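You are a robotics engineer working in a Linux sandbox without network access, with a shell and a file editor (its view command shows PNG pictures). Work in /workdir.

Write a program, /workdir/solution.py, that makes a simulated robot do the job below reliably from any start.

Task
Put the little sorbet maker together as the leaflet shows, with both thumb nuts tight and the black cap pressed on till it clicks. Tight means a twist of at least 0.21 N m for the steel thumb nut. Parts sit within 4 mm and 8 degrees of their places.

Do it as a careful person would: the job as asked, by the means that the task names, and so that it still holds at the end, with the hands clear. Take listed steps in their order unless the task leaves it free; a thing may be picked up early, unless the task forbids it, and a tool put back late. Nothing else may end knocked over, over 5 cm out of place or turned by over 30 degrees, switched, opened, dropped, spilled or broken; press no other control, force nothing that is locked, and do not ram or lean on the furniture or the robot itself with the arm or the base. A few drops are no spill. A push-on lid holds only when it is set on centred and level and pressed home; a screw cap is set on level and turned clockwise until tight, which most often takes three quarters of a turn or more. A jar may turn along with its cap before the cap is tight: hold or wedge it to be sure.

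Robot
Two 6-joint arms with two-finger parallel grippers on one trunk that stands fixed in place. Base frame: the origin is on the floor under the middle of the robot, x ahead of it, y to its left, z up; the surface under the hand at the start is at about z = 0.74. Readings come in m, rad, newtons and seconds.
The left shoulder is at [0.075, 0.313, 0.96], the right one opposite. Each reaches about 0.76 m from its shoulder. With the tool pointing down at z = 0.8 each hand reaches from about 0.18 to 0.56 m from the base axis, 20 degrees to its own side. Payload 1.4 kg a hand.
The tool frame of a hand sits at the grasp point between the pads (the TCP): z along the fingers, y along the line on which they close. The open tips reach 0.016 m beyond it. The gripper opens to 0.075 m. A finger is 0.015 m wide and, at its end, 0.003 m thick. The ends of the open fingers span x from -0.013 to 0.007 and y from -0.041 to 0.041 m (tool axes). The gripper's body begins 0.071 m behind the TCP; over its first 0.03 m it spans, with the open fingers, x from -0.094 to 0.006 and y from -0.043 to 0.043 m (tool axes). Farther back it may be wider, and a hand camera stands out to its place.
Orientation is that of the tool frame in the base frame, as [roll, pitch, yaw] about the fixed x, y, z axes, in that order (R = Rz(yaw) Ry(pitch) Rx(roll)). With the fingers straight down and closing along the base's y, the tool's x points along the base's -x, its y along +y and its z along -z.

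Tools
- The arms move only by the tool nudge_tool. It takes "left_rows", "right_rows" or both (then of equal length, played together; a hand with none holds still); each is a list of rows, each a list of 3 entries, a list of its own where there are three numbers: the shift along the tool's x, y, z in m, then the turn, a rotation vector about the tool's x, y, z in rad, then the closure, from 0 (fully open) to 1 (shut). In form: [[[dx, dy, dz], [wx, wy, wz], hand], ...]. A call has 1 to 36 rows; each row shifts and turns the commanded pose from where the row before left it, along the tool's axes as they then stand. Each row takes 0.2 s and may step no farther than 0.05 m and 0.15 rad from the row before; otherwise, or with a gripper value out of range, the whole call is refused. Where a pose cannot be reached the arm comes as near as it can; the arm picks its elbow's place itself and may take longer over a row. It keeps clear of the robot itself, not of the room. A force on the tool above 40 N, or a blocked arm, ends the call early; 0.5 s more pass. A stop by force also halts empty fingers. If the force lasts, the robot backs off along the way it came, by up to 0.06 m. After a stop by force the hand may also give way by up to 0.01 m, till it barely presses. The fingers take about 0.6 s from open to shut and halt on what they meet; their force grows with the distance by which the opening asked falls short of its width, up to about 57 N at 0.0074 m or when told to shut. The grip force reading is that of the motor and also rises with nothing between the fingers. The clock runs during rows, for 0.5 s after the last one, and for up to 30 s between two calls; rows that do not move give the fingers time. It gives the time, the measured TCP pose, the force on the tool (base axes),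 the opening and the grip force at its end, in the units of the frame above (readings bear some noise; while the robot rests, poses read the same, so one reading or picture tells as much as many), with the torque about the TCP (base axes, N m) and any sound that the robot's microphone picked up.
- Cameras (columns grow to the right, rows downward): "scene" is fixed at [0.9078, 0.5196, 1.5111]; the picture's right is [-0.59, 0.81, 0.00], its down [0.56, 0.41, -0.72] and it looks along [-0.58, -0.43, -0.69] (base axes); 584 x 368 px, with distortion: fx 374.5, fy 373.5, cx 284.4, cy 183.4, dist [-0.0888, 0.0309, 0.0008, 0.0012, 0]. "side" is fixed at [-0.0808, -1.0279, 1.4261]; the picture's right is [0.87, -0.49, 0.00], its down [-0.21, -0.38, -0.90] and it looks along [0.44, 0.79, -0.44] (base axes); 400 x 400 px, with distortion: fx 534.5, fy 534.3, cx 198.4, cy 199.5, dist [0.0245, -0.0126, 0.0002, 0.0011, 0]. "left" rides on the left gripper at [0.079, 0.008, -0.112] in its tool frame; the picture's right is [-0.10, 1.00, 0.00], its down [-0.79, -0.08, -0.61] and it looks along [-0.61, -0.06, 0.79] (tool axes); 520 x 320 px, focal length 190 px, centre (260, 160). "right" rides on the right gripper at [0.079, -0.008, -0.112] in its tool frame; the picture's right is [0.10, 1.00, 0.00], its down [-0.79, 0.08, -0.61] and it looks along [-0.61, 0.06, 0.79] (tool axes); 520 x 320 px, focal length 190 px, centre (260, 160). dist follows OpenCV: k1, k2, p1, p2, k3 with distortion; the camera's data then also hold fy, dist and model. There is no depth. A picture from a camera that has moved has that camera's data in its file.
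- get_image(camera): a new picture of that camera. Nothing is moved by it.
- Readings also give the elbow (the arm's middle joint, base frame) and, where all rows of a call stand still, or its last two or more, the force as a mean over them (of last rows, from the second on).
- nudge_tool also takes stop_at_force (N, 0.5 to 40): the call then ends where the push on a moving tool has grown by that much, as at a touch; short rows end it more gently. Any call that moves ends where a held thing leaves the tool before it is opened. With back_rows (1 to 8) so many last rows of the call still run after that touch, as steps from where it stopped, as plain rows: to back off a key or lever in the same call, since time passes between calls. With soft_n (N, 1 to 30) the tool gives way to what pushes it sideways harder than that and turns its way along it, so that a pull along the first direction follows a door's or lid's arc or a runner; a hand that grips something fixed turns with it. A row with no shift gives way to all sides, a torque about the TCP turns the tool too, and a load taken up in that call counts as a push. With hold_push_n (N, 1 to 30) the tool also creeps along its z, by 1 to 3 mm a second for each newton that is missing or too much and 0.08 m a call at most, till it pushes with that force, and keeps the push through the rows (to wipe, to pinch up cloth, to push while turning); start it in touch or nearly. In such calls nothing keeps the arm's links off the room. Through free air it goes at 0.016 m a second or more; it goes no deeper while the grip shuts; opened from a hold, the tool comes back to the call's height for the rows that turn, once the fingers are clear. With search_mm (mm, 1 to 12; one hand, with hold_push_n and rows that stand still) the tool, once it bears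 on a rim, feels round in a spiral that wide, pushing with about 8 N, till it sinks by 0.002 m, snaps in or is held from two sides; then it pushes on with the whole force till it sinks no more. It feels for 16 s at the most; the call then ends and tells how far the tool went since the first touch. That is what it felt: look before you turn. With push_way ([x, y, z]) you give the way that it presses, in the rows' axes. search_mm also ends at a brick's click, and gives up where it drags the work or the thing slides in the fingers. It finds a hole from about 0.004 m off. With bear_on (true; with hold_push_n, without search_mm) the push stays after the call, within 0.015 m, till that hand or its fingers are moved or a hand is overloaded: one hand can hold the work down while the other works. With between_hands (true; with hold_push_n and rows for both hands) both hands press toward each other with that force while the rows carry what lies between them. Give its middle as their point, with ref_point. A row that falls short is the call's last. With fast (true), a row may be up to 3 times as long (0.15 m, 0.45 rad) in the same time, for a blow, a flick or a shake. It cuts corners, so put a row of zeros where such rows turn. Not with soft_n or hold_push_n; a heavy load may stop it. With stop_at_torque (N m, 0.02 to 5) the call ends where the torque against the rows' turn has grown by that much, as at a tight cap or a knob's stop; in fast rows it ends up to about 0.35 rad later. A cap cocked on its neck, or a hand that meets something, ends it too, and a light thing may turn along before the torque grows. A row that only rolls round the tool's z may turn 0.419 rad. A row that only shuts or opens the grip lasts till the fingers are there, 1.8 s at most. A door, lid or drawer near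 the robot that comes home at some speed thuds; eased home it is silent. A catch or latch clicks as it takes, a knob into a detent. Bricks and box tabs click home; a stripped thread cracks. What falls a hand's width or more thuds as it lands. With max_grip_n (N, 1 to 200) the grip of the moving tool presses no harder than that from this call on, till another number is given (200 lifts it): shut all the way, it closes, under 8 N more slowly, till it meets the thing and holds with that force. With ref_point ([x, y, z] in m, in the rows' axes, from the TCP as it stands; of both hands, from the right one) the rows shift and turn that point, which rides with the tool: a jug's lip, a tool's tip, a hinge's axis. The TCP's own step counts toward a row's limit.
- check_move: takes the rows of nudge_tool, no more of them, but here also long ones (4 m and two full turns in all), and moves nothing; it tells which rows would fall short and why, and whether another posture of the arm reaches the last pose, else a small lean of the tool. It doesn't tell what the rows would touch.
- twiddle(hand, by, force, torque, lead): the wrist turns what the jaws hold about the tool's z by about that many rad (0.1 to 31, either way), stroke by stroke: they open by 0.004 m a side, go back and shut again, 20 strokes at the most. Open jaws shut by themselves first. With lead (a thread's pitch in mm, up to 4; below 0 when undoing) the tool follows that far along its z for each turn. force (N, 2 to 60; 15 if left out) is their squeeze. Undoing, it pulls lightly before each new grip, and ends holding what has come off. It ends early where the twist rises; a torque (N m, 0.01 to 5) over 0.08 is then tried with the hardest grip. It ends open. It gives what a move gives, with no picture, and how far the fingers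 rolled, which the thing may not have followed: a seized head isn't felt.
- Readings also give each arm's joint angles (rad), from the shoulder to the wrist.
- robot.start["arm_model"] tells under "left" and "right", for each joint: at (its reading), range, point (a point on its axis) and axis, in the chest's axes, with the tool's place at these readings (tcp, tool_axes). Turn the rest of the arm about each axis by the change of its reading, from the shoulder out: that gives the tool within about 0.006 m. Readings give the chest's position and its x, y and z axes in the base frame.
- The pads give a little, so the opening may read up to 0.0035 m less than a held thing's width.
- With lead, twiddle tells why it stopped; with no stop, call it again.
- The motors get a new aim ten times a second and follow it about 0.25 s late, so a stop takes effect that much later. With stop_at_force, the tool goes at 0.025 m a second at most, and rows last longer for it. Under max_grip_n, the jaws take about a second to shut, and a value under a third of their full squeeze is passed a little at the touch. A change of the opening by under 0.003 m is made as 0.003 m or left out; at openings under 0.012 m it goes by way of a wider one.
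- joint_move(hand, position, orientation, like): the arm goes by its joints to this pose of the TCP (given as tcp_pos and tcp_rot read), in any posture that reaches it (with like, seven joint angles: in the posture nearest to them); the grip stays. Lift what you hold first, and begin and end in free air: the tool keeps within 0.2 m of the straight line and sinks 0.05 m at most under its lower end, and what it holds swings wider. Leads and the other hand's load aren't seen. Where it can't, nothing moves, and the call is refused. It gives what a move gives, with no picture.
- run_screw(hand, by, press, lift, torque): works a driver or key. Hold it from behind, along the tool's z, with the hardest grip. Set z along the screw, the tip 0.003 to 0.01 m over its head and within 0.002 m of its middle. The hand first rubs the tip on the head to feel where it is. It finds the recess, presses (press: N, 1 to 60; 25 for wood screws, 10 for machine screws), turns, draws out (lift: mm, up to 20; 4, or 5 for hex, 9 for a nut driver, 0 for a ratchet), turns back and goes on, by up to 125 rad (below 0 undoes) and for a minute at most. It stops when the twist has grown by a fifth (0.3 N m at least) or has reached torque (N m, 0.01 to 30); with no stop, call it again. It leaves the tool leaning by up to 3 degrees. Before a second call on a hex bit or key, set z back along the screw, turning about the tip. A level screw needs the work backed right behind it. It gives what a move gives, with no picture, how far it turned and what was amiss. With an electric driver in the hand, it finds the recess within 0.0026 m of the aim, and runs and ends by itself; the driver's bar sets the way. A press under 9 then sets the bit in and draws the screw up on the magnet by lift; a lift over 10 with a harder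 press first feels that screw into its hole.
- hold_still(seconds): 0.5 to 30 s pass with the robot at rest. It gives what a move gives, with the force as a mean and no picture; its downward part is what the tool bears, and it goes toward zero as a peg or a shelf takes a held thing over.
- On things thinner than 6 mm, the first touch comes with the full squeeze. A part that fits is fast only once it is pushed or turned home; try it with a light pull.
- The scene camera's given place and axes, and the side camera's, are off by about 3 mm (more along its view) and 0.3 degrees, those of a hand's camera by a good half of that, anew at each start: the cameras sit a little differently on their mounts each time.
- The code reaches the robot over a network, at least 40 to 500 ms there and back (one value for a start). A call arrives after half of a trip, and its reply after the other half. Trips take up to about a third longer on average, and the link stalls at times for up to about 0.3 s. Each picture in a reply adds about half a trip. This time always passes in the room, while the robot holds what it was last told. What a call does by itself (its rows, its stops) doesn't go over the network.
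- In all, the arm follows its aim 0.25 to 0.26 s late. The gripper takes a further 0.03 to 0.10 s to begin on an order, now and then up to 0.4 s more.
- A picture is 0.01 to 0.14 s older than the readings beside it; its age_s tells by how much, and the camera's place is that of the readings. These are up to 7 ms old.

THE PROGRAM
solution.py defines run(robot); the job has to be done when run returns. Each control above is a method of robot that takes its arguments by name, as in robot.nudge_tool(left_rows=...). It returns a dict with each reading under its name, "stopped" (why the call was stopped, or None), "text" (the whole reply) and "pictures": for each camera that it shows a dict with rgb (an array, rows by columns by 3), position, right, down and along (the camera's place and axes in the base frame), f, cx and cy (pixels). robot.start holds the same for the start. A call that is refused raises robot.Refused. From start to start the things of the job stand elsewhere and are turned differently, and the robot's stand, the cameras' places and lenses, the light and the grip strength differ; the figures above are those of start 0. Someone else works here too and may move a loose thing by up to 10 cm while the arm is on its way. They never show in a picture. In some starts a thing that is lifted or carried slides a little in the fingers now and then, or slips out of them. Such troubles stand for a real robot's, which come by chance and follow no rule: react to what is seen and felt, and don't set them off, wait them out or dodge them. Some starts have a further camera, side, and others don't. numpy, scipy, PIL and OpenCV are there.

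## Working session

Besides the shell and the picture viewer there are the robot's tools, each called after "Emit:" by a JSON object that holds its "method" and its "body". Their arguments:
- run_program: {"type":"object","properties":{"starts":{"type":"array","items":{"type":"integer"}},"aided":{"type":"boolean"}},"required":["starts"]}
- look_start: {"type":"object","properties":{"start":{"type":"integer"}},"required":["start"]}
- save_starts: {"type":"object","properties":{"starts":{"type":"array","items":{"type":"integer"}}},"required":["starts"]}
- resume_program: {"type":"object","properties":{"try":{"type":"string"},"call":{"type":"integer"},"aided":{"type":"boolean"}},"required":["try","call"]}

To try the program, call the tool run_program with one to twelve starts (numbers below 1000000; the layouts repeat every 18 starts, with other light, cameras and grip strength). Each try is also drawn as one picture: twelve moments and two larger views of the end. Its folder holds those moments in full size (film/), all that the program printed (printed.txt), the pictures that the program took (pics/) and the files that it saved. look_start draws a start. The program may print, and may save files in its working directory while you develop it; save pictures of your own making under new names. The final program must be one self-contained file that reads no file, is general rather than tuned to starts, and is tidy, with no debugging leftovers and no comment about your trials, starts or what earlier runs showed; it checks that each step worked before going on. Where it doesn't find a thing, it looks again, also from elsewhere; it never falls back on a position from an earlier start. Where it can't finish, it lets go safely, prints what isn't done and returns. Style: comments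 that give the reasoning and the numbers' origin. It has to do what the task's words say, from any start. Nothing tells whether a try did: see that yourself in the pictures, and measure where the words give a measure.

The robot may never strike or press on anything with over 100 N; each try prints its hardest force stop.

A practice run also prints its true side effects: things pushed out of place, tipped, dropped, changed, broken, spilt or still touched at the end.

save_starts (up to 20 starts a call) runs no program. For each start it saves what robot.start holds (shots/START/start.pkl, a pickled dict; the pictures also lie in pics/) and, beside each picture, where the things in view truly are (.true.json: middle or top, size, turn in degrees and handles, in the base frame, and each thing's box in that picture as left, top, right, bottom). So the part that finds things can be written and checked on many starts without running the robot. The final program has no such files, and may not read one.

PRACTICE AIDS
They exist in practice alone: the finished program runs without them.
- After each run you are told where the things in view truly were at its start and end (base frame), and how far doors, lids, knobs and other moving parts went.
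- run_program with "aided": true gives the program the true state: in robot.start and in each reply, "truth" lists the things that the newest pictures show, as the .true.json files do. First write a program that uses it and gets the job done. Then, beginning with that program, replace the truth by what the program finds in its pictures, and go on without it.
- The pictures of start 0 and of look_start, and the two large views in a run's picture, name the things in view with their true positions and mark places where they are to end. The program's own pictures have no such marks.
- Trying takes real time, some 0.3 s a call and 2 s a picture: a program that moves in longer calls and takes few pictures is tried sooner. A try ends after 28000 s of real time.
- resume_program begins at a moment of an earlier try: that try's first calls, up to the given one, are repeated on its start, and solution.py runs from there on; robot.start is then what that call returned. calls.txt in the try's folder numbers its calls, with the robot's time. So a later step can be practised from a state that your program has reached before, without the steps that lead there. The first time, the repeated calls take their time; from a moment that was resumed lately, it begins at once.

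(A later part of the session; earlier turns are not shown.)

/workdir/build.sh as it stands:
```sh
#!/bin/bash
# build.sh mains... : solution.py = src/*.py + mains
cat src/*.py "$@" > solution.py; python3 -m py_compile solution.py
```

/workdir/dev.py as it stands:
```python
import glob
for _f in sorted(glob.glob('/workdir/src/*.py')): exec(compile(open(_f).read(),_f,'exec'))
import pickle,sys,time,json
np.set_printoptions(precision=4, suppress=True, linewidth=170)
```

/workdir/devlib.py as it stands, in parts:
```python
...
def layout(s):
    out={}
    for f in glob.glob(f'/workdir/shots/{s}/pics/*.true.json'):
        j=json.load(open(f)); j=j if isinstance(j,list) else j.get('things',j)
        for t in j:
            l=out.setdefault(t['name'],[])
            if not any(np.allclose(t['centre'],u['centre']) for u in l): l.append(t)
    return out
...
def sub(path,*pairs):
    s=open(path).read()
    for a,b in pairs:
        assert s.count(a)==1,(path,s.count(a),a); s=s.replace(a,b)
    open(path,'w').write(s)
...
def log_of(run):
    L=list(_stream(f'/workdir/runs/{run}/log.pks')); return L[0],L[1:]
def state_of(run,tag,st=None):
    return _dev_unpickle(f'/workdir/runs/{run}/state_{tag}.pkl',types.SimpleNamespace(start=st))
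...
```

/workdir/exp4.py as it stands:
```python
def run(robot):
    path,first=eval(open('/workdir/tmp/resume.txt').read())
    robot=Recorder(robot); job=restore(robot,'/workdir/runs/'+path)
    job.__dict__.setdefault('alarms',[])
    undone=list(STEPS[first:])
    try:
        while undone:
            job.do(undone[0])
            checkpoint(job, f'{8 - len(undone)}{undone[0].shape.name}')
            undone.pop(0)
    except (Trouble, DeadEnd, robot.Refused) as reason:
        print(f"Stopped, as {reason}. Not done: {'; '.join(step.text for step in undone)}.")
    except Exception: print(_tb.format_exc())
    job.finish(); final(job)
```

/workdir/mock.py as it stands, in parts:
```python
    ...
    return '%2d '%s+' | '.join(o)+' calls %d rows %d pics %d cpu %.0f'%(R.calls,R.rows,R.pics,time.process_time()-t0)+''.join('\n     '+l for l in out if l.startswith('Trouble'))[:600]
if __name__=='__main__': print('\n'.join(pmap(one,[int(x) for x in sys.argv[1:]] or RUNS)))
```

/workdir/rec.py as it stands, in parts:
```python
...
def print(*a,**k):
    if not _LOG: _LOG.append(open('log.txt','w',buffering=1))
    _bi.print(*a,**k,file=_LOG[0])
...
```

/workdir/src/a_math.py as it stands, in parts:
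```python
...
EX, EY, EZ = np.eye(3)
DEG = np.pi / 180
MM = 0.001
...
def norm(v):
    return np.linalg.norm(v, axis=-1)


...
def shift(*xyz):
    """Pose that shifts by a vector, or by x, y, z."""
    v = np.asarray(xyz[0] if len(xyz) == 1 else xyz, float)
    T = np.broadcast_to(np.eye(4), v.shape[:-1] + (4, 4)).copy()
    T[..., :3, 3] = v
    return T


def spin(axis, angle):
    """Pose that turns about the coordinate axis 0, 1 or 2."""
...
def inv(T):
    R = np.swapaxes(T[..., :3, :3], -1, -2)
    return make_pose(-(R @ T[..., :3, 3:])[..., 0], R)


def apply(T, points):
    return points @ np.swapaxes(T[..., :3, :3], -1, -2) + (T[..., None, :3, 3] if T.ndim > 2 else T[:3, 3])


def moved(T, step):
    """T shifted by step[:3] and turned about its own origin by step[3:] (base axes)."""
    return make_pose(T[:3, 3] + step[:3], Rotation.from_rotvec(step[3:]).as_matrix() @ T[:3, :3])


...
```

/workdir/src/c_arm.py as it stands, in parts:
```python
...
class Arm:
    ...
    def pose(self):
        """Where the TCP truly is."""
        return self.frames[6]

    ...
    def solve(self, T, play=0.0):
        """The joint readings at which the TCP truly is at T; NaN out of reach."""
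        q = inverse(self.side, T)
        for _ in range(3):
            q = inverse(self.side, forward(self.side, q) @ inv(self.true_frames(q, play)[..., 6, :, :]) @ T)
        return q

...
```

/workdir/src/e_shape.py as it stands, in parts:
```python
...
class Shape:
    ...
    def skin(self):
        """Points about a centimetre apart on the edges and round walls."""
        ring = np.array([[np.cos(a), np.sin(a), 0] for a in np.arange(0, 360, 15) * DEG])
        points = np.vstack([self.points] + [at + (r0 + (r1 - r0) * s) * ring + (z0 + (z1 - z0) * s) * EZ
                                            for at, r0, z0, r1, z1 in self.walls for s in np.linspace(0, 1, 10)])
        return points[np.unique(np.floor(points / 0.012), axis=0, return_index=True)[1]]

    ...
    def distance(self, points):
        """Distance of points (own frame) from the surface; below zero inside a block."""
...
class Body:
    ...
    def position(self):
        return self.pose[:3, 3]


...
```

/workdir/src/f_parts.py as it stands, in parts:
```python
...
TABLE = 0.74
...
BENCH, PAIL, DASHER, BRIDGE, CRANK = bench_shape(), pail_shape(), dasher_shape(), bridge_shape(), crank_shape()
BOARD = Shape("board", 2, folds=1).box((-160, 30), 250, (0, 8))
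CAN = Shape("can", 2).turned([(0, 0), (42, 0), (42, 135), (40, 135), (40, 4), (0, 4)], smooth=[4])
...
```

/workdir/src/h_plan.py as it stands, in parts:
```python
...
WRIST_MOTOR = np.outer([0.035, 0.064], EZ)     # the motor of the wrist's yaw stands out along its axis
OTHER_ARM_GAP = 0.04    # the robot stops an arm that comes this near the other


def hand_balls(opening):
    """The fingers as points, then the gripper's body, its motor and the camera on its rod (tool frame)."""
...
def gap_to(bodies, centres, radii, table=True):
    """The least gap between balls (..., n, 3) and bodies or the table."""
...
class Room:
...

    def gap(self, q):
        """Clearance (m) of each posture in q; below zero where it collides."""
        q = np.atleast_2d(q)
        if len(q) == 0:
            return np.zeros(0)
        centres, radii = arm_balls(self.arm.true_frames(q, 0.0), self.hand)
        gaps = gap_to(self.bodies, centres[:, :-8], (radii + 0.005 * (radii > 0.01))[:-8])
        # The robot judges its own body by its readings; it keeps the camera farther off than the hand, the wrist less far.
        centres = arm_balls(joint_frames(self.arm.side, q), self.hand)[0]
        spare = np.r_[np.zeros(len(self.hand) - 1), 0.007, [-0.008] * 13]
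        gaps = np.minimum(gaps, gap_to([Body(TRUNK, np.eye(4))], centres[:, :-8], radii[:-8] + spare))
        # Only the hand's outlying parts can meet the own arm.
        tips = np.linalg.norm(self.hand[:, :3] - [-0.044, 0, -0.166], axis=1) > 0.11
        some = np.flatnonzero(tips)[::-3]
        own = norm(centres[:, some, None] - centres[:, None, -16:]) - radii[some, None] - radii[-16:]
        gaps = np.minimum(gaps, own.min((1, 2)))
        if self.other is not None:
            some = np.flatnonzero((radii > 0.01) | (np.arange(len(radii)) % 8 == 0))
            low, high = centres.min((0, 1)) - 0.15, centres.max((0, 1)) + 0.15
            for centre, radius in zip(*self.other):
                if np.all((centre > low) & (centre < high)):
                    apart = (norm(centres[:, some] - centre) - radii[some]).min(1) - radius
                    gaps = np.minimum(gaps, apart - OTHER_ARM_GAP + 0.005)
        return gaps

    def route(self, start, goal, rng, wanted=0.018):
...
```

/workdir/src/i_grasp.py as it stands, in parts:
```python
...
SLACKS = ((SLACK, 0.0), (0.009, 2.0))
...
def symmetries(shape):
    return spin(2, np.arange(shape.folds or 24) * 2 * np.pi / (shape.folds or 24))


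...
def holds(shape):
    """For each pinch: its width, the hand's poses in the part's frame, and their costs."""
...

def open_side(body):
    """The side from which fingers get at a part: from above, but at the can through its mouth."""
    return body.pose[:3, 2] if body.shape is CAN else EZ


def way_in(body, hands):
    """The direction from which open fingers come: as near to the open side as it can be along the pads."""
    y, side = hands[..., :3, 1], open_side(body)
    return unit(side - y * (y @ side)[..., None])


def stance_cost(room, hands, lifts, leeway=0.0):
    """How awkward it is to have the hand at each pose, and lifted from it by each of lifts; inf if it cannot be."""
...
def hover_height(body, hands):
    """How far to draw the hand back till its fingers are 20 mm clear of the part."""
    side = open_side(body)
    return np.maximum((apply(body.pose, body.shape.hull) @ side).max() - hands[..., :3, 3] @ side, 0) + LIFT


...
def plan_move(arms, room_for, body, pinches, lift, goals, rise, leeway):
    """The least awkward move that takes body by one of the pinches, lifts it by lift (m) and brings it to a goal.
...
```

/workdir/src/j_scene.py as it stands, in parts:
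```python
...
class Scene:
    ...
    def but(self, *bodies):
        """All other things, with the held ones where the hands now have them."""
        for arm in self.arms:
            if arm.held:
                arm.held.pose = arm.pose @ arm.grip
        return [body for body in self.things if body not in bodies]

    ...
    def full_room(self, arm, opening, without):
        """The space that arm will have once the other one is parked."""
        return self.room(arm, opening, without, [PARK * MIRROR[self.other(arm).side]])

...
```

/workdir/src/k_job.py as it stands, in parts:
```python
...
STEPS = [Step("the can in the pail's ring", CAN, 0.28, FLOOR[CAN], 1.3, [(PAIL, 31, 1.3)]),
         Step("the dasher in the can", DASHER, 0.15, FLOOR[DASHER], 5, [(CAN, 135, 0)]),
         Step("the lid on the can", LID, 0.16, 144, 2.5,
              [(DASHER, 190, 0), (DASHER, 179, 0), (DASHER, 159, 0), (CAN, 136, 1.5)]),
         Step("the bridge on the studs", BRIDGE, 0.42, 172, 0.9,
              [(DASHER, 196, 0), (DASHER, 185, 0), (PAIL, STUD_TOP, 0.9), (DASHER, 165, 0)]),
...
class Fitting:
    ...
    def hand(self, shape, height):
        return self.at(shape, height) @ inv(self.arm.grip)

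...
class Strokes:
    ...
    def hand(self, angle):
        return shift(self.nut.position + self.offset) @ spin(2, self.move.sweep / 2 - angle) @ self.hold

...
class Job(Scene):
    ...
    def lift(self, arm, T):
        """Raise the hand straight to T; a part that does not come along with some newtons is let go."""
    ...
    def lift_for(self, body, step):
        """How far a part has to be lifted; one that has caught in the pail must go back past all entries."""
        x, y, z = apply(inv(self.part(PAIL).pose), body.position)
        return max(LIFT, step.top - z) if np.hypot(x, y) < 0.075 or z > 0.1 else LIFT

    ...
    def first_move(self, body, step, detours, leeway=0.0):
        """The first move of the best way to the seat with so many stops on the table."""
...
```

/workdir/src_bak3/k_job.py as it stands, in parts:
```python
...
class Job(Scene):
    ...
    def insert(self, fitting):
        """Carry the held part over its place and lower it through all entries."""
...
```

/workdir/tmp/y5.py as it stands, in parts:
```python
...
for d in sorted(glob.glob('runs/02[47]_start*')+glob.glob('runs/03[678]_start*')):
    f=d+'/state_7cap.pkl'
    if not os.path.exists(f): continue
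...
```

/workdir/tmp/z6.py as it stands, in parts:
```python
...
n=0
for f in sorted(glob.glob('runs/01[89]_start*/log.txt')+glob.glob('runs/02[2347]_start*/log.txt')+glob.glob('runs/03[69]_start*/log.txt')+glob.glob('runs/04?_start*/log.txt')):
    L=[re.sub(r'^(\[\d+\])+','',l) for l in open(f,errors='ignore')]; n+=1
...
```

```bash
cd /workdir && cat > tmp/z7.py <<'E'
import sys,pickle,time,glob; sys.path.insert(0,'/workdir')
from devlib import *
RUN={}
for d in sorted(glob.glob('runs/03[69]_start*')+glob.glob('runs/04[01]_start*')):
    if glob.glob(d+'/state_7cap.pkl'): RUN[int(d.split('start')[1])%18]=d[5:]
def load(run,tag): return state_of(run,tag,pickle.load(open(f'runs/{run}/log.pks','rb')))
def takeable(J,body,leeway,lift=None,without=()):
    turns=symmetries(body.shape)
    for (slack,tight),(width,hands,costs),arm in itertools.product(SLACKS[::-1][:1],holds(body.shape),J.arms):
        room=J.full_room(arm,width+slack,[body,*without])
        for part in (hands[::7],hands):
            T=(body.pose@turns@part[:,None]).reshape(-1,4,4)
            if len(T) and stance_cost(room,T,lift(T) if lift else [way_in(body,T)*hover_height(body,T)[:,None]],leeway).min()<np.inf: return True
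    return False
if __name__=='__main__':
    rng=np.random.default_rng(int(sys.argv[1])); out=[]; t0=time.time()
    while time.time()-t0<float(sys.argv[2]):
        lay=rng.choice(list(RUN)); run=RUN[lay]; k=rng.integers(8)
        tag=(['survey']+[f'{i}{s.shape.name}' for i,s in enumerate(STEPS)])[k]; J=load(run,tag); step=STEPS[k]; bench=J.part(BENCH)
        body=rng.choice([b for b in J.things if b.shape is step.shape and b not in J.assembled]); p0=body.pose
        for rep in range(4):
            for tries in range(30):
                a=rng.uniform(0,7); body.pose=shift(*(rng.uniform(.05,.1)*np.array([np.cos(a),np.sin(a)])),0)@p0
                pts=apply(body.pose,body.shape.skin()); e=BOARD.distance(apply(inv(bench.pose),pts)*[1,1,0]+BOARD.middle*EZ)
                if pts[:,0].min()<bench.position[0]-.255: continue
                if not ((e<=0).all() or (e>0).all() or body.shape is BRIDGE): continue
                body.pose=shift(0,0,TABLE+.008*(e<=0).any()-apply(body.pose,body.shape.hull)[:,2].min())@body.pose
                pts=apply(body.pose,body.shape.skin()); hi=pts.copy(); hi[:,2]=np.maximum(hi[:,2],TABLE+.0185)
                if gap_to([b for b in J.but(body) if b is not bench],pts,0.,table=False)>.015 and gap_to([bench],hi,0.,table=False)>.01: break
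            else: continue
            r=0 if takeable(J,body,0) else 1 if takeable(J,body,.003) else 2
            out.append((run,tag,k,J.things.index(body),body.pose,r))
            if r==2: print(run,step.shape.name,body.position.round(3),'r',round(norm((body.position-J.part(PAIL).position)[:2])*1e3),len(out),flush=True)
            pickle.dump(out,open(f'tmp/mc{sys.argv[1]}.pkl','wb'))
    print(len(out),np.bincount([o[-1] for o in out]),sorted(RUN))
E
export OMP_NUM_THREADS=1 OPENBLAS_NUM_THREADS=1; python3 tmp/z7.py 1 480 > tmp/o1.txt 2>&1 & python3 tmp/z7.py 2 480 > tmp/o2.txt 2>&1; wait; cat tmp/o1.txt tmp/o2.txt
```

```text
040_start148 nut [ 0.627 -0.098  0.74 ] r 263 63
040_start148 cap [0.375 0.168 0.74 ] r 116 205
036_start141 nut [ 0.583 -0.032  0.74 ] r 105 364
040_start148 cap [0.381 0.156 0.74 ] r 102 444
036_start141 nut [0.609 0.033 0.74 ] r 124 653
041_start157 cap [0.5   0.109 0.74 ] r 112 671
041_start157 cap [0.53  0.125 0.74 ] r 130 672
040_start148 nut [ 0.606 -0.065  0.74 ] r 228 679
036_start141 nut [0.607 0.017 0.74 ] r 121 690
036_start141 nut [0.632 0.02  0.74 ] r 145 739
036_start141 nut [ 0.584 -0.061  0.74 ] r 121 742
036_start141 nut [0.663 0.027 0.74 ] r 177 1302
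036_start141 nut [0.59  0.014 0.74 ] r 104 1303
036_start141 nut [ 0.591 -0.026  0.74 ] r 112 1304
040_start148 cap [0.4   0.166 0.74 ] r 108 1317
041_start157 cap [0.494 0.102 0.74 ] r 106 1453
041_start157 cap [0.545 0.117 0.74 ] r 125 1455
040_start148 nut [ 0.607 -0.062  0.74 ] r 227 1508
036_start141 nut [0.614 0.01  0.74 ] r 127 1710
036_start141 nut [0.61  0.005 0.74 ] r 123 1711
040_start148 nut [ 0.618 -0.065  0.74 ] r 238 1839
036_start141 nut [0.656 0.027 0.74 ] r 169 1942
036_start141 nut [0.639 0.012 0.74 ] r 152 1987
036_start141 nut [ 0.605 -0.004  0.74 ] r 119 2036
040_start148 cap [0.408 0.167 0.74 ] r 108 2065
041_start157 cap [0.53  0.118 0.74 ] r 122 2267
040_start148 nut [0.536 0.024 0.74 ] r 126 2276
040_start148 nut [0.522 0.055 0.74 ] r 108 2517
041_start153 cap [ 0.484 -0.053  0.74 ] r 165 2762
036_start141 nut [ 0.628 -0.     0.74 ] r 141 2773
040_start148 cap [0.41  0.158 0.74 ] r 99 2808
041_start157 cap [0.489 0.097 0.74 ] r 102 2810
041_start153 cap [ 0.511 -0.067  0.74 ] r 194 2999
036_start141 nut [ 0.605 -0.01   0.74 ] r 120 3025
036_start141 nut [ 0.583 -0.054  0.74 ] r 116 3026
036_start141 nut [ 0.583 -0.04   0.74 ] r 109 3213
036_start141 nut [ 0.629 -0.002  0.74 ] r 143 3214
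036_start141 nut [0.62  0.007 0.74 ] r 133 3215
036_start141 nut [0.588 0.033 0.74 ] r 103 3403
3406 [3347   20   39] [0, 1, 2, 3, 4, 5, 6, 7, 8, 9, 10, 11, 12, 13, 15, 16, 17]
041_start157 cap [0.503 0.121 0.74 ] r 124 196
040_start146 nut [0.572 0.181 0.758] r 124 239
041_start157 cap [0.519 0.128 0.74 ] r 131 271
041_start157 cap [0.53  0.119 0.74 ] r 123 272
036_start141 nut [0.603 0.    0.74 ] r 118 319
036_start141 nut [0.645 0.013 0.74 ] r 159 321
040_start148 cap [0.381 0.165 0.74 ] r 111 468
040_start148 nut [ 0.623 -0.064  0.74 ] r 242 556
036_start141 nut [0.656 0.014 0.74 ] r 168 786
040_start148 nut [ 0.604 -0.1    0.74 ] r 247 840
036_start141 nut [ 0.615 -0.003  0.74 ] r 129 845
040_start148 cap [0.402 0.16  0.74 ] r 102 1085
040_start148 nut [0.516 0.035 0.74 ] r 104 1133
040_start148 nut [0.516 0.032 0.74 ] r 105 1159
040_start148 cap [0.403 0.159 0.74 ] r 101 1488
040_start148 cap [0.367 0.145 0.74 ] r 98 1529
041_start157 cap [0.502 0.106 0.74 ] r 110 1632
040_start148 nut [ 0.602 -0.103  0.74 ] r 247 1781
036_start141 nut [0.651 0.043 0.74 ] r 167 1930
036_start141 nut [0.665 0.001 0.74 ] r 178 1933
040_start148 nut [ 0.623 -0.072  0.74 ] r 246 2177
040_start148 nut [0.527 0.036 0.74 ] r 115 2180
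041_start153 cap [ 0.492 -0.042  0.74 ] r 172 2217
041_start157 cap [0.51  0.126 0.74 ] r 129 2292
041_start157 cap [0.517 0.098 0.74 ] r 101 2295
041_start157 cap [0.542 0.11  0.74 ] r 117 2387
041_start157 cap [0.505 0.112 0.74 ] r 115 2411
036_start141 nut [ 0.664 -0.009  0.74 ] r 178 2457
036_start141 nut [0.614 0.013 0.74 ] r 127 2458
040_start146 nut [0.526 0.182 0.758] r 102 2858
040_start146 nut [0.555 0.173 0.758] r 107 2861
036_start141 nut [0.634 0.003 0.74 ] r 148 3252
036_start141 nut [0.645 0.035 0.74 ] r 159 3500
3576 [3525   18   33] [0, 1, 2, 3, 4, 5, 6, 7, 8, 9, 10, 11, 12, 13, 15, 16, 17]
```

```bash
cd /workdir && cat > tmp/z8.py <<'E'
import sys; sys.path.insert(0,'/workdir/tmp')
from z7 import *
out=[o for o in pickle.load(open(f'tmp/mc{sys.argv[1]}.pkl','rb')) if o[-1]==2]
def leaning(J,body,leeway,without=(),slant=False):
    for arm in J.arms:
        width,hands,_=holds(body.shape)[0]; room=J.full_room(arm,width+.009,[body,*without]); c=shift(body.shape.pinches[0][0])
        for lean in (15,-15,27,-27):
            T=(body.pose@symmetries(CAN)@c@spin(1,lean*DEG)@inv(c)@hands[:,None]).reshape(-1,4,4)
            if stance_cost(room,T,[-T[:,:3,2]*.045 if slant else way_in(body,T)*hover_height(body,T)[:,None]],leeway).min()<np.inf: return True
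    return False
z=lambda T:[-T[:,:3,2]*0.045]
for run,tag,k,i,pose,_ in out:
    J=load(run,tag); body=J.things[i]; body.pose=pose
    loose=[b for b in J.things if b not in J.assembled and b is not body and b.shape is not BENCH]
    r=[takeable(J,body,.003,None,loose),takeable(J,body,.003,z),takeable(J,body,.008),takeable(J,body,.008,z,loose),leaning(J,body,.003),leaning(J,body,.008,loose)]
    print(run[-3:],body.shape.name,body.position[:2].round(3),'r',round(norm((body.position-J.part(PAIL).position)[:2])*1e3),' '.join(n if x else '-'*len(n) for n,x in zip(('aside','slant','8mm','all','lean','lean8'),r)),flush=True)
E
export OMP_NUM_THREADS=1 OPENBLAS_NUM_THREADS=1; timeout 570 python3 tmp/z8.py 1 > tmp/o1.txt 2>&1 & timeout 570 python3 tmp/z8.py 2 > tmp/o2.txt 2>&1; wait; cat tmp/o1.txt tmp/o2.txt | sort | awk '{k=$1" "$2" "$(NF-5)" "$(NF-4)" "$(NF-3)" "$(NF-2)" "$(NF-1)" "$NF; n[k]++; r[k]=r[k]" "$(NF-6)} END{for(k in n) print k, n[k], "r:", r[k]}' | sort
```

```text
141 nut ----- ----- --- --- ---- ----- 7 r:  121 123 127 127 152 168 169
141 nut ----- ----- --- --- ---- lean8 12 r:  119 120 129 141 143 118 124 133 145 148 167 178
141 nut ----- ----- --- --- lean lean8 2 r:  112 178
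141 nut ----- ----- --- all ---- ----- 1 r:  104
141 nut ----- ----- --- all ---- lean8 1 r:  177
141 nut ----- ----- 8mm all ---- ----- 1 r:  159
141 nut ----- ----- 8mm all ---- lean8 1 r:  159
141 nut ----- ----- 8mm all lean lean8 4 r:  105 109 116 121
141 nut ----- slant 8mm all ---- lean8 1 r:  103
146 nut ----- ----- 8mm all ---- lean8 3 r:  102 107 124
148 cap ----- ----- --- all lean lean8 7 r:  102 111 108 102 101 108 99
148 cap ----- ----- 8mm all lean lean8 2 r:  98 116
148 nut ----- ----- --- all ---- lean8 1 r:  105
148 nut ----- ----- 8mm all ---- lean8 5 r:  238 242 246 263 104
148 nut ----- ----- 8mm all lean lean8 2 r:  228 227
148 nut ----- slant 8mm all lean lean8 5 r:  247 247 108 115 126
153 cap ----- ----- --- --- lean lean8 1 r:  194
153 cap ----- ----- 8mm all lean lean8 1 r:  172
153 cap ----- slant 8mm all lean lean8 1 r:  165
157 cap ----- ----- --- all ---- lean8 1 r:  101
157 cap ----- ----- --- all lean lean8 5 r:  102 106 112 110 115
157 cap ----- ----- 8mm all lean lean8 1 r:  117
157 cap ----- slant 8mm all lean lean8 7 r:  124 129 131 122 123 130 125
```

```bash
cd /workdir && cp -r src src_bak11 && grep -n "leeway\|3 \* MM" src/*.py | cut -c1-170; grep -n "holds(" src/*.py | cut -c1-150; grep -n "leeway\|plan_move\|first_move" mock.py exp4.py devlib.py
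```

```text
src/g_fit.py:143:    CELL, LAYER = 2 * MM, 3 * MM
src/i_grasp.py:51:def stance_cost(room, hands, lifts, leeway=0.0):
src/i_grasp.py:66:            gaps = room.gap(q[part]) + leeway
src/i_grasp.py:96:def plan_move(arms, room_for, body, pinches, lift, goals, rise, leeway):
src/i_grasp.py:99:    Where it takes the part, the arm may use up leeway (m) of the room that it usually keeps.
src/i_grasp.py:109:        taking = stance_cost(room, taking, lifts, leeway).reshape(len(hands), -1)
src/k_job.py:475:        body.base, body.spread = self.part(PAIL), [0.3 * MM + 0.25 * step.play] * 2 + [0.4 * MM, lean, lean, 0.02]
src/k_job.py:619:    def move_to(self, body, step, goals, leeway, rise=LIFT):
src/k_job.py:620:        return plan_move(self.arms, self.full_room, body, holds(body.shape), self.lift_for(body, step), goals, rise, leeway)
src/k_job.py:641:        moves = (self.move_to(body, step, poses, 3 * MM) for lean in leans for poses in self.spots(body, lean, 4))
src/k_job.py:644:    def first_move(self, body, step, detours, leeway=0.0):
src/k_job.py:649:            return self.move_to(body, step, self.part(PAIL).pose @ step.seats, leeway, step.top - step.height)
src/k_job.py:652:            while len(poses) and (move := self.move_to(body, step, poses, leeway)).arm:
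src/k_job.py:705:        for leeway, detours in itertools.product((0, 3 * MM), range(3)):
src/k_job.py:706:            move = min((self.first_move(body, step, detours, leeway) for body in bodies), key=lambda move: move.cost)
src/i_grasp.py:22:def holds(shape):
src/i_grasp.py:130:    best, (width, hands, costs), step = Move(), holds(NUT)[0], 10 * DEG
src/k_job.py:600:        knob = [pinch for pinch in holds(CRANK) if pinch[0] == 22 * MM]
src/k_job.py:620:        return plan_move(self.arms, self.full_room, body, holds(body.shape), self.lift_for(body, step), goals, rise, leeway)
```

```bash
cd /workdir && python3 - <<'E'
from sub import sub
sub('src/h_plan.py',
("""OTHER_ARM_GAP = 0.04    # the robot stops an arm that comes this near the other
""","""OTHER_ARM_GAP = 0.04    # the robot stops an arm that comes this near the other
# To get at a part, the whole arm may use up a leeway; as a last resort the large balls also give up their margin.
TIGHT, LAST_RESORT = 3 * MM, 8 * MM
"""),
("""    def gap(self, q):
        \"\"\"Clearance (m) of each posture in q; below zero where it collides.\"\"\"""","""    def gap(self, q, leeway=0.0):
        \"\"\"Clearance (m) of each posture in q, the leeway included; below zero where it collides.\"\"\""""),
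("""        gaps = gap_to(self.bodies, centres[:, :-8], (radii + 0.005 * (radii > 0.01))[:-8])
""","""        margin = (LAST_RESORT - max(leeway, TIGHT)) * (radii > 0.01)
        gaps = gap_to(self.bodies, centres[:, :-8], (radii + margin)[:-8])
"""),
("""apart - OTHER_ARM_GAP + 0.005)
        return gaps
""","""apart - OTHER_ARM_GAP + 0.005)
        return gaps + min(leeway, TIGHT)
"""))
sub('src/i_grasp.py',
("room.gap(q[part]) + leeway","room.gap(q[part], leeway)"),
("""def open_side(body):""","""def askew_holds(shape):
    \"\"\"As holds, with the hand leaning toward one finger's side; that gets under the pail's flare, but holds loosely.\"\"\"
    return [(width + MM, moved(shift(centre), np.r_[0, 0, 0, lean * DEG * np.cross(axis, EZ)]) @ shift(-centre) @ hands, costs + 3)
            for (centre, axis, *_), (width, hands, costs) in zip(shape.pinches, holds(shape)) for lean in (-15, 15, -27, 27)]


def open_side(body):"""))
sub('src/k_job.py',
("""        return plan_move(self.arms, self.full_room, body, holds(body.shape), self.lift_for(body, step), goals, rise, leeway)
""","""        pinches = holds(body.shape) + (askew_holds(body.shape) if leeway == LAST_RESORT and step.pinned else [])
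        return plan_move(self.arms, self.full_room, body, pinches, self.lift_for(body, step), goals, rise, leeway)
"""),
("poses, 3 * MM) for lean","poses, TIGHT) for lean"),
("itertools.product((0, 3 * MM), range(3)):","[*itertools.product((0, TIGHT), range(3)), (LAST_RESORT, 1)]:"))
E
./build.sh rec.py; grep -n "src\|solution" devlib.py | head -5; cat > tmp/z9.py <<'E'
import sys; sys.path.insert(0,'/workdir/tmp')
from z7 import *
out=[o for o in pickle.load(open(f'tmp/mc{sys.argv[1]}.pkl','rb')) if o[-1]==2 and not ('141' in o[0] and o[4][0,3]>.6)][::2]
if sys.argv[1]=='1': out.insert(0,('041_start150','4nut',5,9,None,2))
for run,tag,k,i,pose,_ in out:
    J=load(run,tag); body=J.things[i]; body.pose=body.pose if pose is None else pose; t=time.time()
    m=J.first_move(body,STEPS[k],1,LAST_RESORT); s=''
    if m.arm:
        T=body.pose@m.hand; room=J.full_room(m.arm,m.opening,[body]); q=m.arm.solve(T); low=apply(T,room.hand[:,:3])[:,2].min()-TABLE
        s='%s cost %.1f open %.0f pitch %.0f side %.0f gap %.1f low %.1f'%(m.arm.side,m.cost,m.opening*1e3,np.arccos(-T[2,2])/DEG,np.arcsin(T[2,1])/DEG,(room.gap(q,LAST_RESORT)[0]-TIGHT)*1e3,low*1e3)
    print(run[-3:],body.shape.name,body.position[:2].round(3),'r',round(norm((body.position-J.part(PAIL).position)[:2])*1e3),s,'t %.0f'%(time.time()-t),flush=True)
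E
export OMP_NUM_THREADS=1 OPENBLAS_NUM_THREADS=1; timeout 560 python3 tmp/z9.py 1 > tmp/o1.txt 2>&1 & timeout 560 python3 tmp/z9.py 2 > tmp/o2.txt 2>&1; wait; cat tmp/o1.txt tmp/o2.txt
```

```text
150 nut [ 0.344 -0.066] r 115 left cost 6.6 open 45 pitch 48 side 0 gap 4.6 low 5.7 t 10
148 nut [ 0.627 -0.098] r 263  t 103
141 nut [ 0.583 -0.032] r 105 right cost 6.7 open 45 pitch 42 side 0 gap 4.1 low 5.9 t 15
157 cap [0.5   0.109] r 112 left cost 18.9 open 32 pitch 19 side -15 gap 1.4 low 1.4 t 181
148 nut [ 0.606 -0.065] r 228 right cost 14.7 open 46 pitch 15 side -15 gap -0.7 low 3.4 t 19
141 nut [0.59  0.014] r 104  t 178
157 cap [0.503 0.121] r 124 left cost 8.8 open 38 pitch 48 side 0 gap 1.5 low 3.5 t 12
157 cap [0.519 0.128] r 131 left cost 8.0 open 38 pitch 48 side 0 gap 1.5 low 3.5 t 8
148 cap [0.381 0.165] r 111 left cost 21.5 open 32 pitch 19 side -15 gap -1.0 low 1.4 t 253
148 nut [ 0.604 -0.1  ] r 247 right cost 12.2 open 45 pitch 30 side 0 gap -0.8 low 7.4 t 17
148 nut [0.516 0.035] r 104  t 252
```

```bash
cd /workdir && ls && cat build.sh && wc -l src/*.py
```

```text
L
__pycache__
ba0.py
base.py
build.sh
dev.py
devlib.py
drop.py
drop2.py
exp1.py
exp2.py
exp3.py
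exp4.py
fit0.py
kin.py
mock.py
mont.py
pics
rec.py
runs
shots
solution.py
src
src_bak1
src_bak10
src_bak11
src_bak2
src_bak3
src_bak4
src_bak5
src_bak6
src_bak7
src_bak8
src_bak9
start0
sub.py
t1.py
t10.py
t2.py
t3.py
t4.py
t5.py
t6.py
t7.py
t8.py
t9.py
tmp
up.py
#!/bin/bash
# build.sh mains... : solution.py = src/*.py + mains
cat src/*.py "$@" > solution.py; python3 -m py_compile solution.py
   121 src/a_math.py
    73 src/b_kin.py
   204 src/c_arm.py
   231 src/d_view.py
   215 src/e_shape.py
    88 src/f_parts.py
   246 src/g_fit.py
    99 src/h_find.py
   122 src/h_plan.py
   215 src/i_grasp.py
   329 src/j_scene.py
   771 src/k_job.py
  2714 total
```

```bash
cd /workdir && ./build.sh rec.py && (timeout 500 python3 -u mock.py 6 13 2>&1 | tail -30)
```

```text
 6 can 39 | dasher 88 | lid 145 | bridge 199 | nut 444 | nut 690 | crank 777 | cap 884 calls 314 rows 3460 pics 81 cpu 76
13 can 38 | dasher 86 | lid 138 | bridge 196 | nut 449 | nut 698 | crank 747 | cap 853 calls 312 rows 3321 pics 79 cpu 59
```

```bash
cd /workdir && cat exp4.py && cat tmp/resume.txt && grep -n "checkpoint" runs/041_start150/log.txt | cut -c1-150 && cat rec.py
```

```text
def run(robot):
    path,first=eval(open('/workdir/tmp/resume.txt').read())
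    robot=Recorder(robot); job=restore(robot,'/workdir/runs/'+path)
    job.__dict__.setdefault('alarms',[])
    undone=list(STEPS[first:])
    try:
        while undone:
            job.do(undone[0])
            checkpoint(job, f'{8 - len(undone)}{undone[0].shape.name}')
            undone.pop(0)
    except (Trouble, DeadEnd, robot.Refused) as reason:
        print(f"Stopped, as {reason}. Not done: {'; '.join(step.text for step in undone)}.")
    except Exception: print(_tb.format_exc())
    job.finish(); final(job)
('036_start137/state_5nut.pkl',6)
11:== checkpoint survey call 54 t 111.8 real 378
56:== checkpoint 0can call 106 t 240.0 real 638
81:== checkpoint 1dasher call 133 t 302.5 real 778
123:== checkpoint 2lid call 169 t 372.3 real 969
175:== checkpoint 3bridge call 214 t 473.7 real 1277
263:== checkpoint 4nut call 317 t 838.3 real 2011


import pickle as _pk, time as _tm, traceback as _tb, os as _os, builtins as _bi
_LOG=[]; _SHOTS=[]
def print(*a,**k):
    if not _LOG: _LOG.append(open('log.txt','w',buffering=1))
    _bi.print(*a,**k,file=_LOG[0])
_PARTS={'little sorbet pail':'pail','little cream can':'can','little dasher':'dasher','can lid':'lid','iron bridge':'bridge','little crank':'crank','steel thumb nut':'nut','shaft cap':'cap'}
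class Recorder:
    def __init__(s, robot): s._r=robot; s.start=robot.start; s.Refused=robot.Refused; s.n=0; s.known=set(); s.f=open('log.pks','wb'); _pk.dump(robot.start,s.f)
    def __getattr__(s, name):
        def call(**kw):
            try: r=getattr(s._r,name)(**kw)
            except s.Refused as e: print('REFUSED',name,e); raise
            s.n+=1; _pk.dump((name,kw,r),s.f); s.f.flush()
            if name=='get_image':
                for t in r.get('truth',[]):
                    key=(t['name'],tuple(t['centre']),t['yaw'],t['tilt'])
                    if t['name'] in _PARTS and key not in s.known:
                        s.known.add(key); print('      T',s.n,_PARTS[t['name']],t['centre'],t['yaw'],t['tilt'],t['foot_top_z'])
            return r
        return call
_SH={s.name:s for s in (BENCH,PAIL,CAN,DASHER,LID,BRIDGE,NUT,CRANK,CAP,UNSEEN.shape)}
_CL={c.__name__:c for c in (Arm,Body,View,Move,Shape,Job,Fitting,Strokes)}
class _P(_pk.Pickler):
    def persistent_id(s,o):
        if isinstance(o,Recorder): return ('robot',)
        if isinstance(o,Shape) and _SH.get(o.name) is o: return ('shape',o.name)
        if isinstance(o,Step): return ('step',STEPS.index(o))
        if isinstance(o,type) and _CL.get(o.__name__) is o: return ('class',o.__name__)
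def _load(path,robot=None):
    class U(_pk.Unpickler):
        def persistent_load(s,p): return robot if p[0]=='robot' else _SH[p[1]] if p[0]=='shape' else STEPS[p[1]] if p[0]=='step' else _CL[p[1]]
    return U(open(path,'rb')).load()
def _light(v):
    v=copy.copy(v); v.field=v.tints=v.colour=None; return v
def record(views,bodies,others,cameras=None):
    if not _SHOTS: _SHOTS.append(open('shots.pks','wb')); _SHOTS.append(0)
    views=[_light(v) for v in views[-4:]]
    for v in views:
        v.arm=copy.copy(v.arm); v.arm.reply=v.arm.held=None; v.rgb=cv2.imencode('.png',v.rgb)[1]; v.clear=cv2.imencode('.png',v.clear)[1]
    _P(_SHOTS[0]).dump((views,bodies,others,cameras)); _SHOTS[0].flush(); _SHOTS[1]+=1
    _LOG[0].write('[%d]'%(_SHOTS[1]-1))
def checkpoint(job,tag,*more):
    job.calls=job.robot.n; job.more=more; keep=job.last_view; job.last_view={a:_light(v) for a,v in keep.items()}
    _P(open(f'state_{tag}.pkl','wb')).dump(job); job.last_view=keep
    print('== checkpoint',tag,'call',job.robot.n,'t',max(a.reply['t'] for a in job.arms),'real %.0f'%(_tm.time()-_T0))
def restore(robot,path):
    job=_load(path,robot); robot.n=job.calls
    return job
def final(job):
    import resource
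    for c in ('scene','side'):
        try: job.robot.get_image(camera=c)
        except Exception: pass
    s='== end t %s calls %d real %.0f cpu %.0f rss %d'%(max(a.reply['t'] for a in job.arms),job.robot.n,_tm.time()-_T0,_tm.process_time(),resource.getrusage(resource.RUSAGE_SELF).ru_maxrss/1024)
    print(s); _bi.print(s)
    for l in open('log.txt'):
        if 'Trouble' in l or 'Stopped' in l or 'Error' in l: _bi.print(l.strip()[:150])
_T0=_tm.time()
```

```bash
cd /workdir && cat L; grep -n -i "cannot reach" runs/041_start153/log.txt | cut -c1-200; grep -n -i "slid too far" runs/041_start154/log.txt | cut -c1-200
```

```text
#!/bin/bash
# L run from-pattern [count] : compact log
awk -v pat="$2" '$0~pat{p=1} p' runs/$1/log.txt | sed -e 's/; the commanded pose is now the measured one//' -e 's/^\[[0-9]*\]//' -e 's/\.0\([],]\)/\1/g' -e 's/, / /g' -e "s/\['stopped.*//" | grep -v -e "^ *sighted" -e "^ *measured" -e reconsider -e " T " | cut -c1-${W:-150} | head -${3:-100}
278:[64]Trouble: the left arm cannot reach where it has to go t 793.4
391:Trouble: the crank has slid too far in the fingers t 1054.1
```

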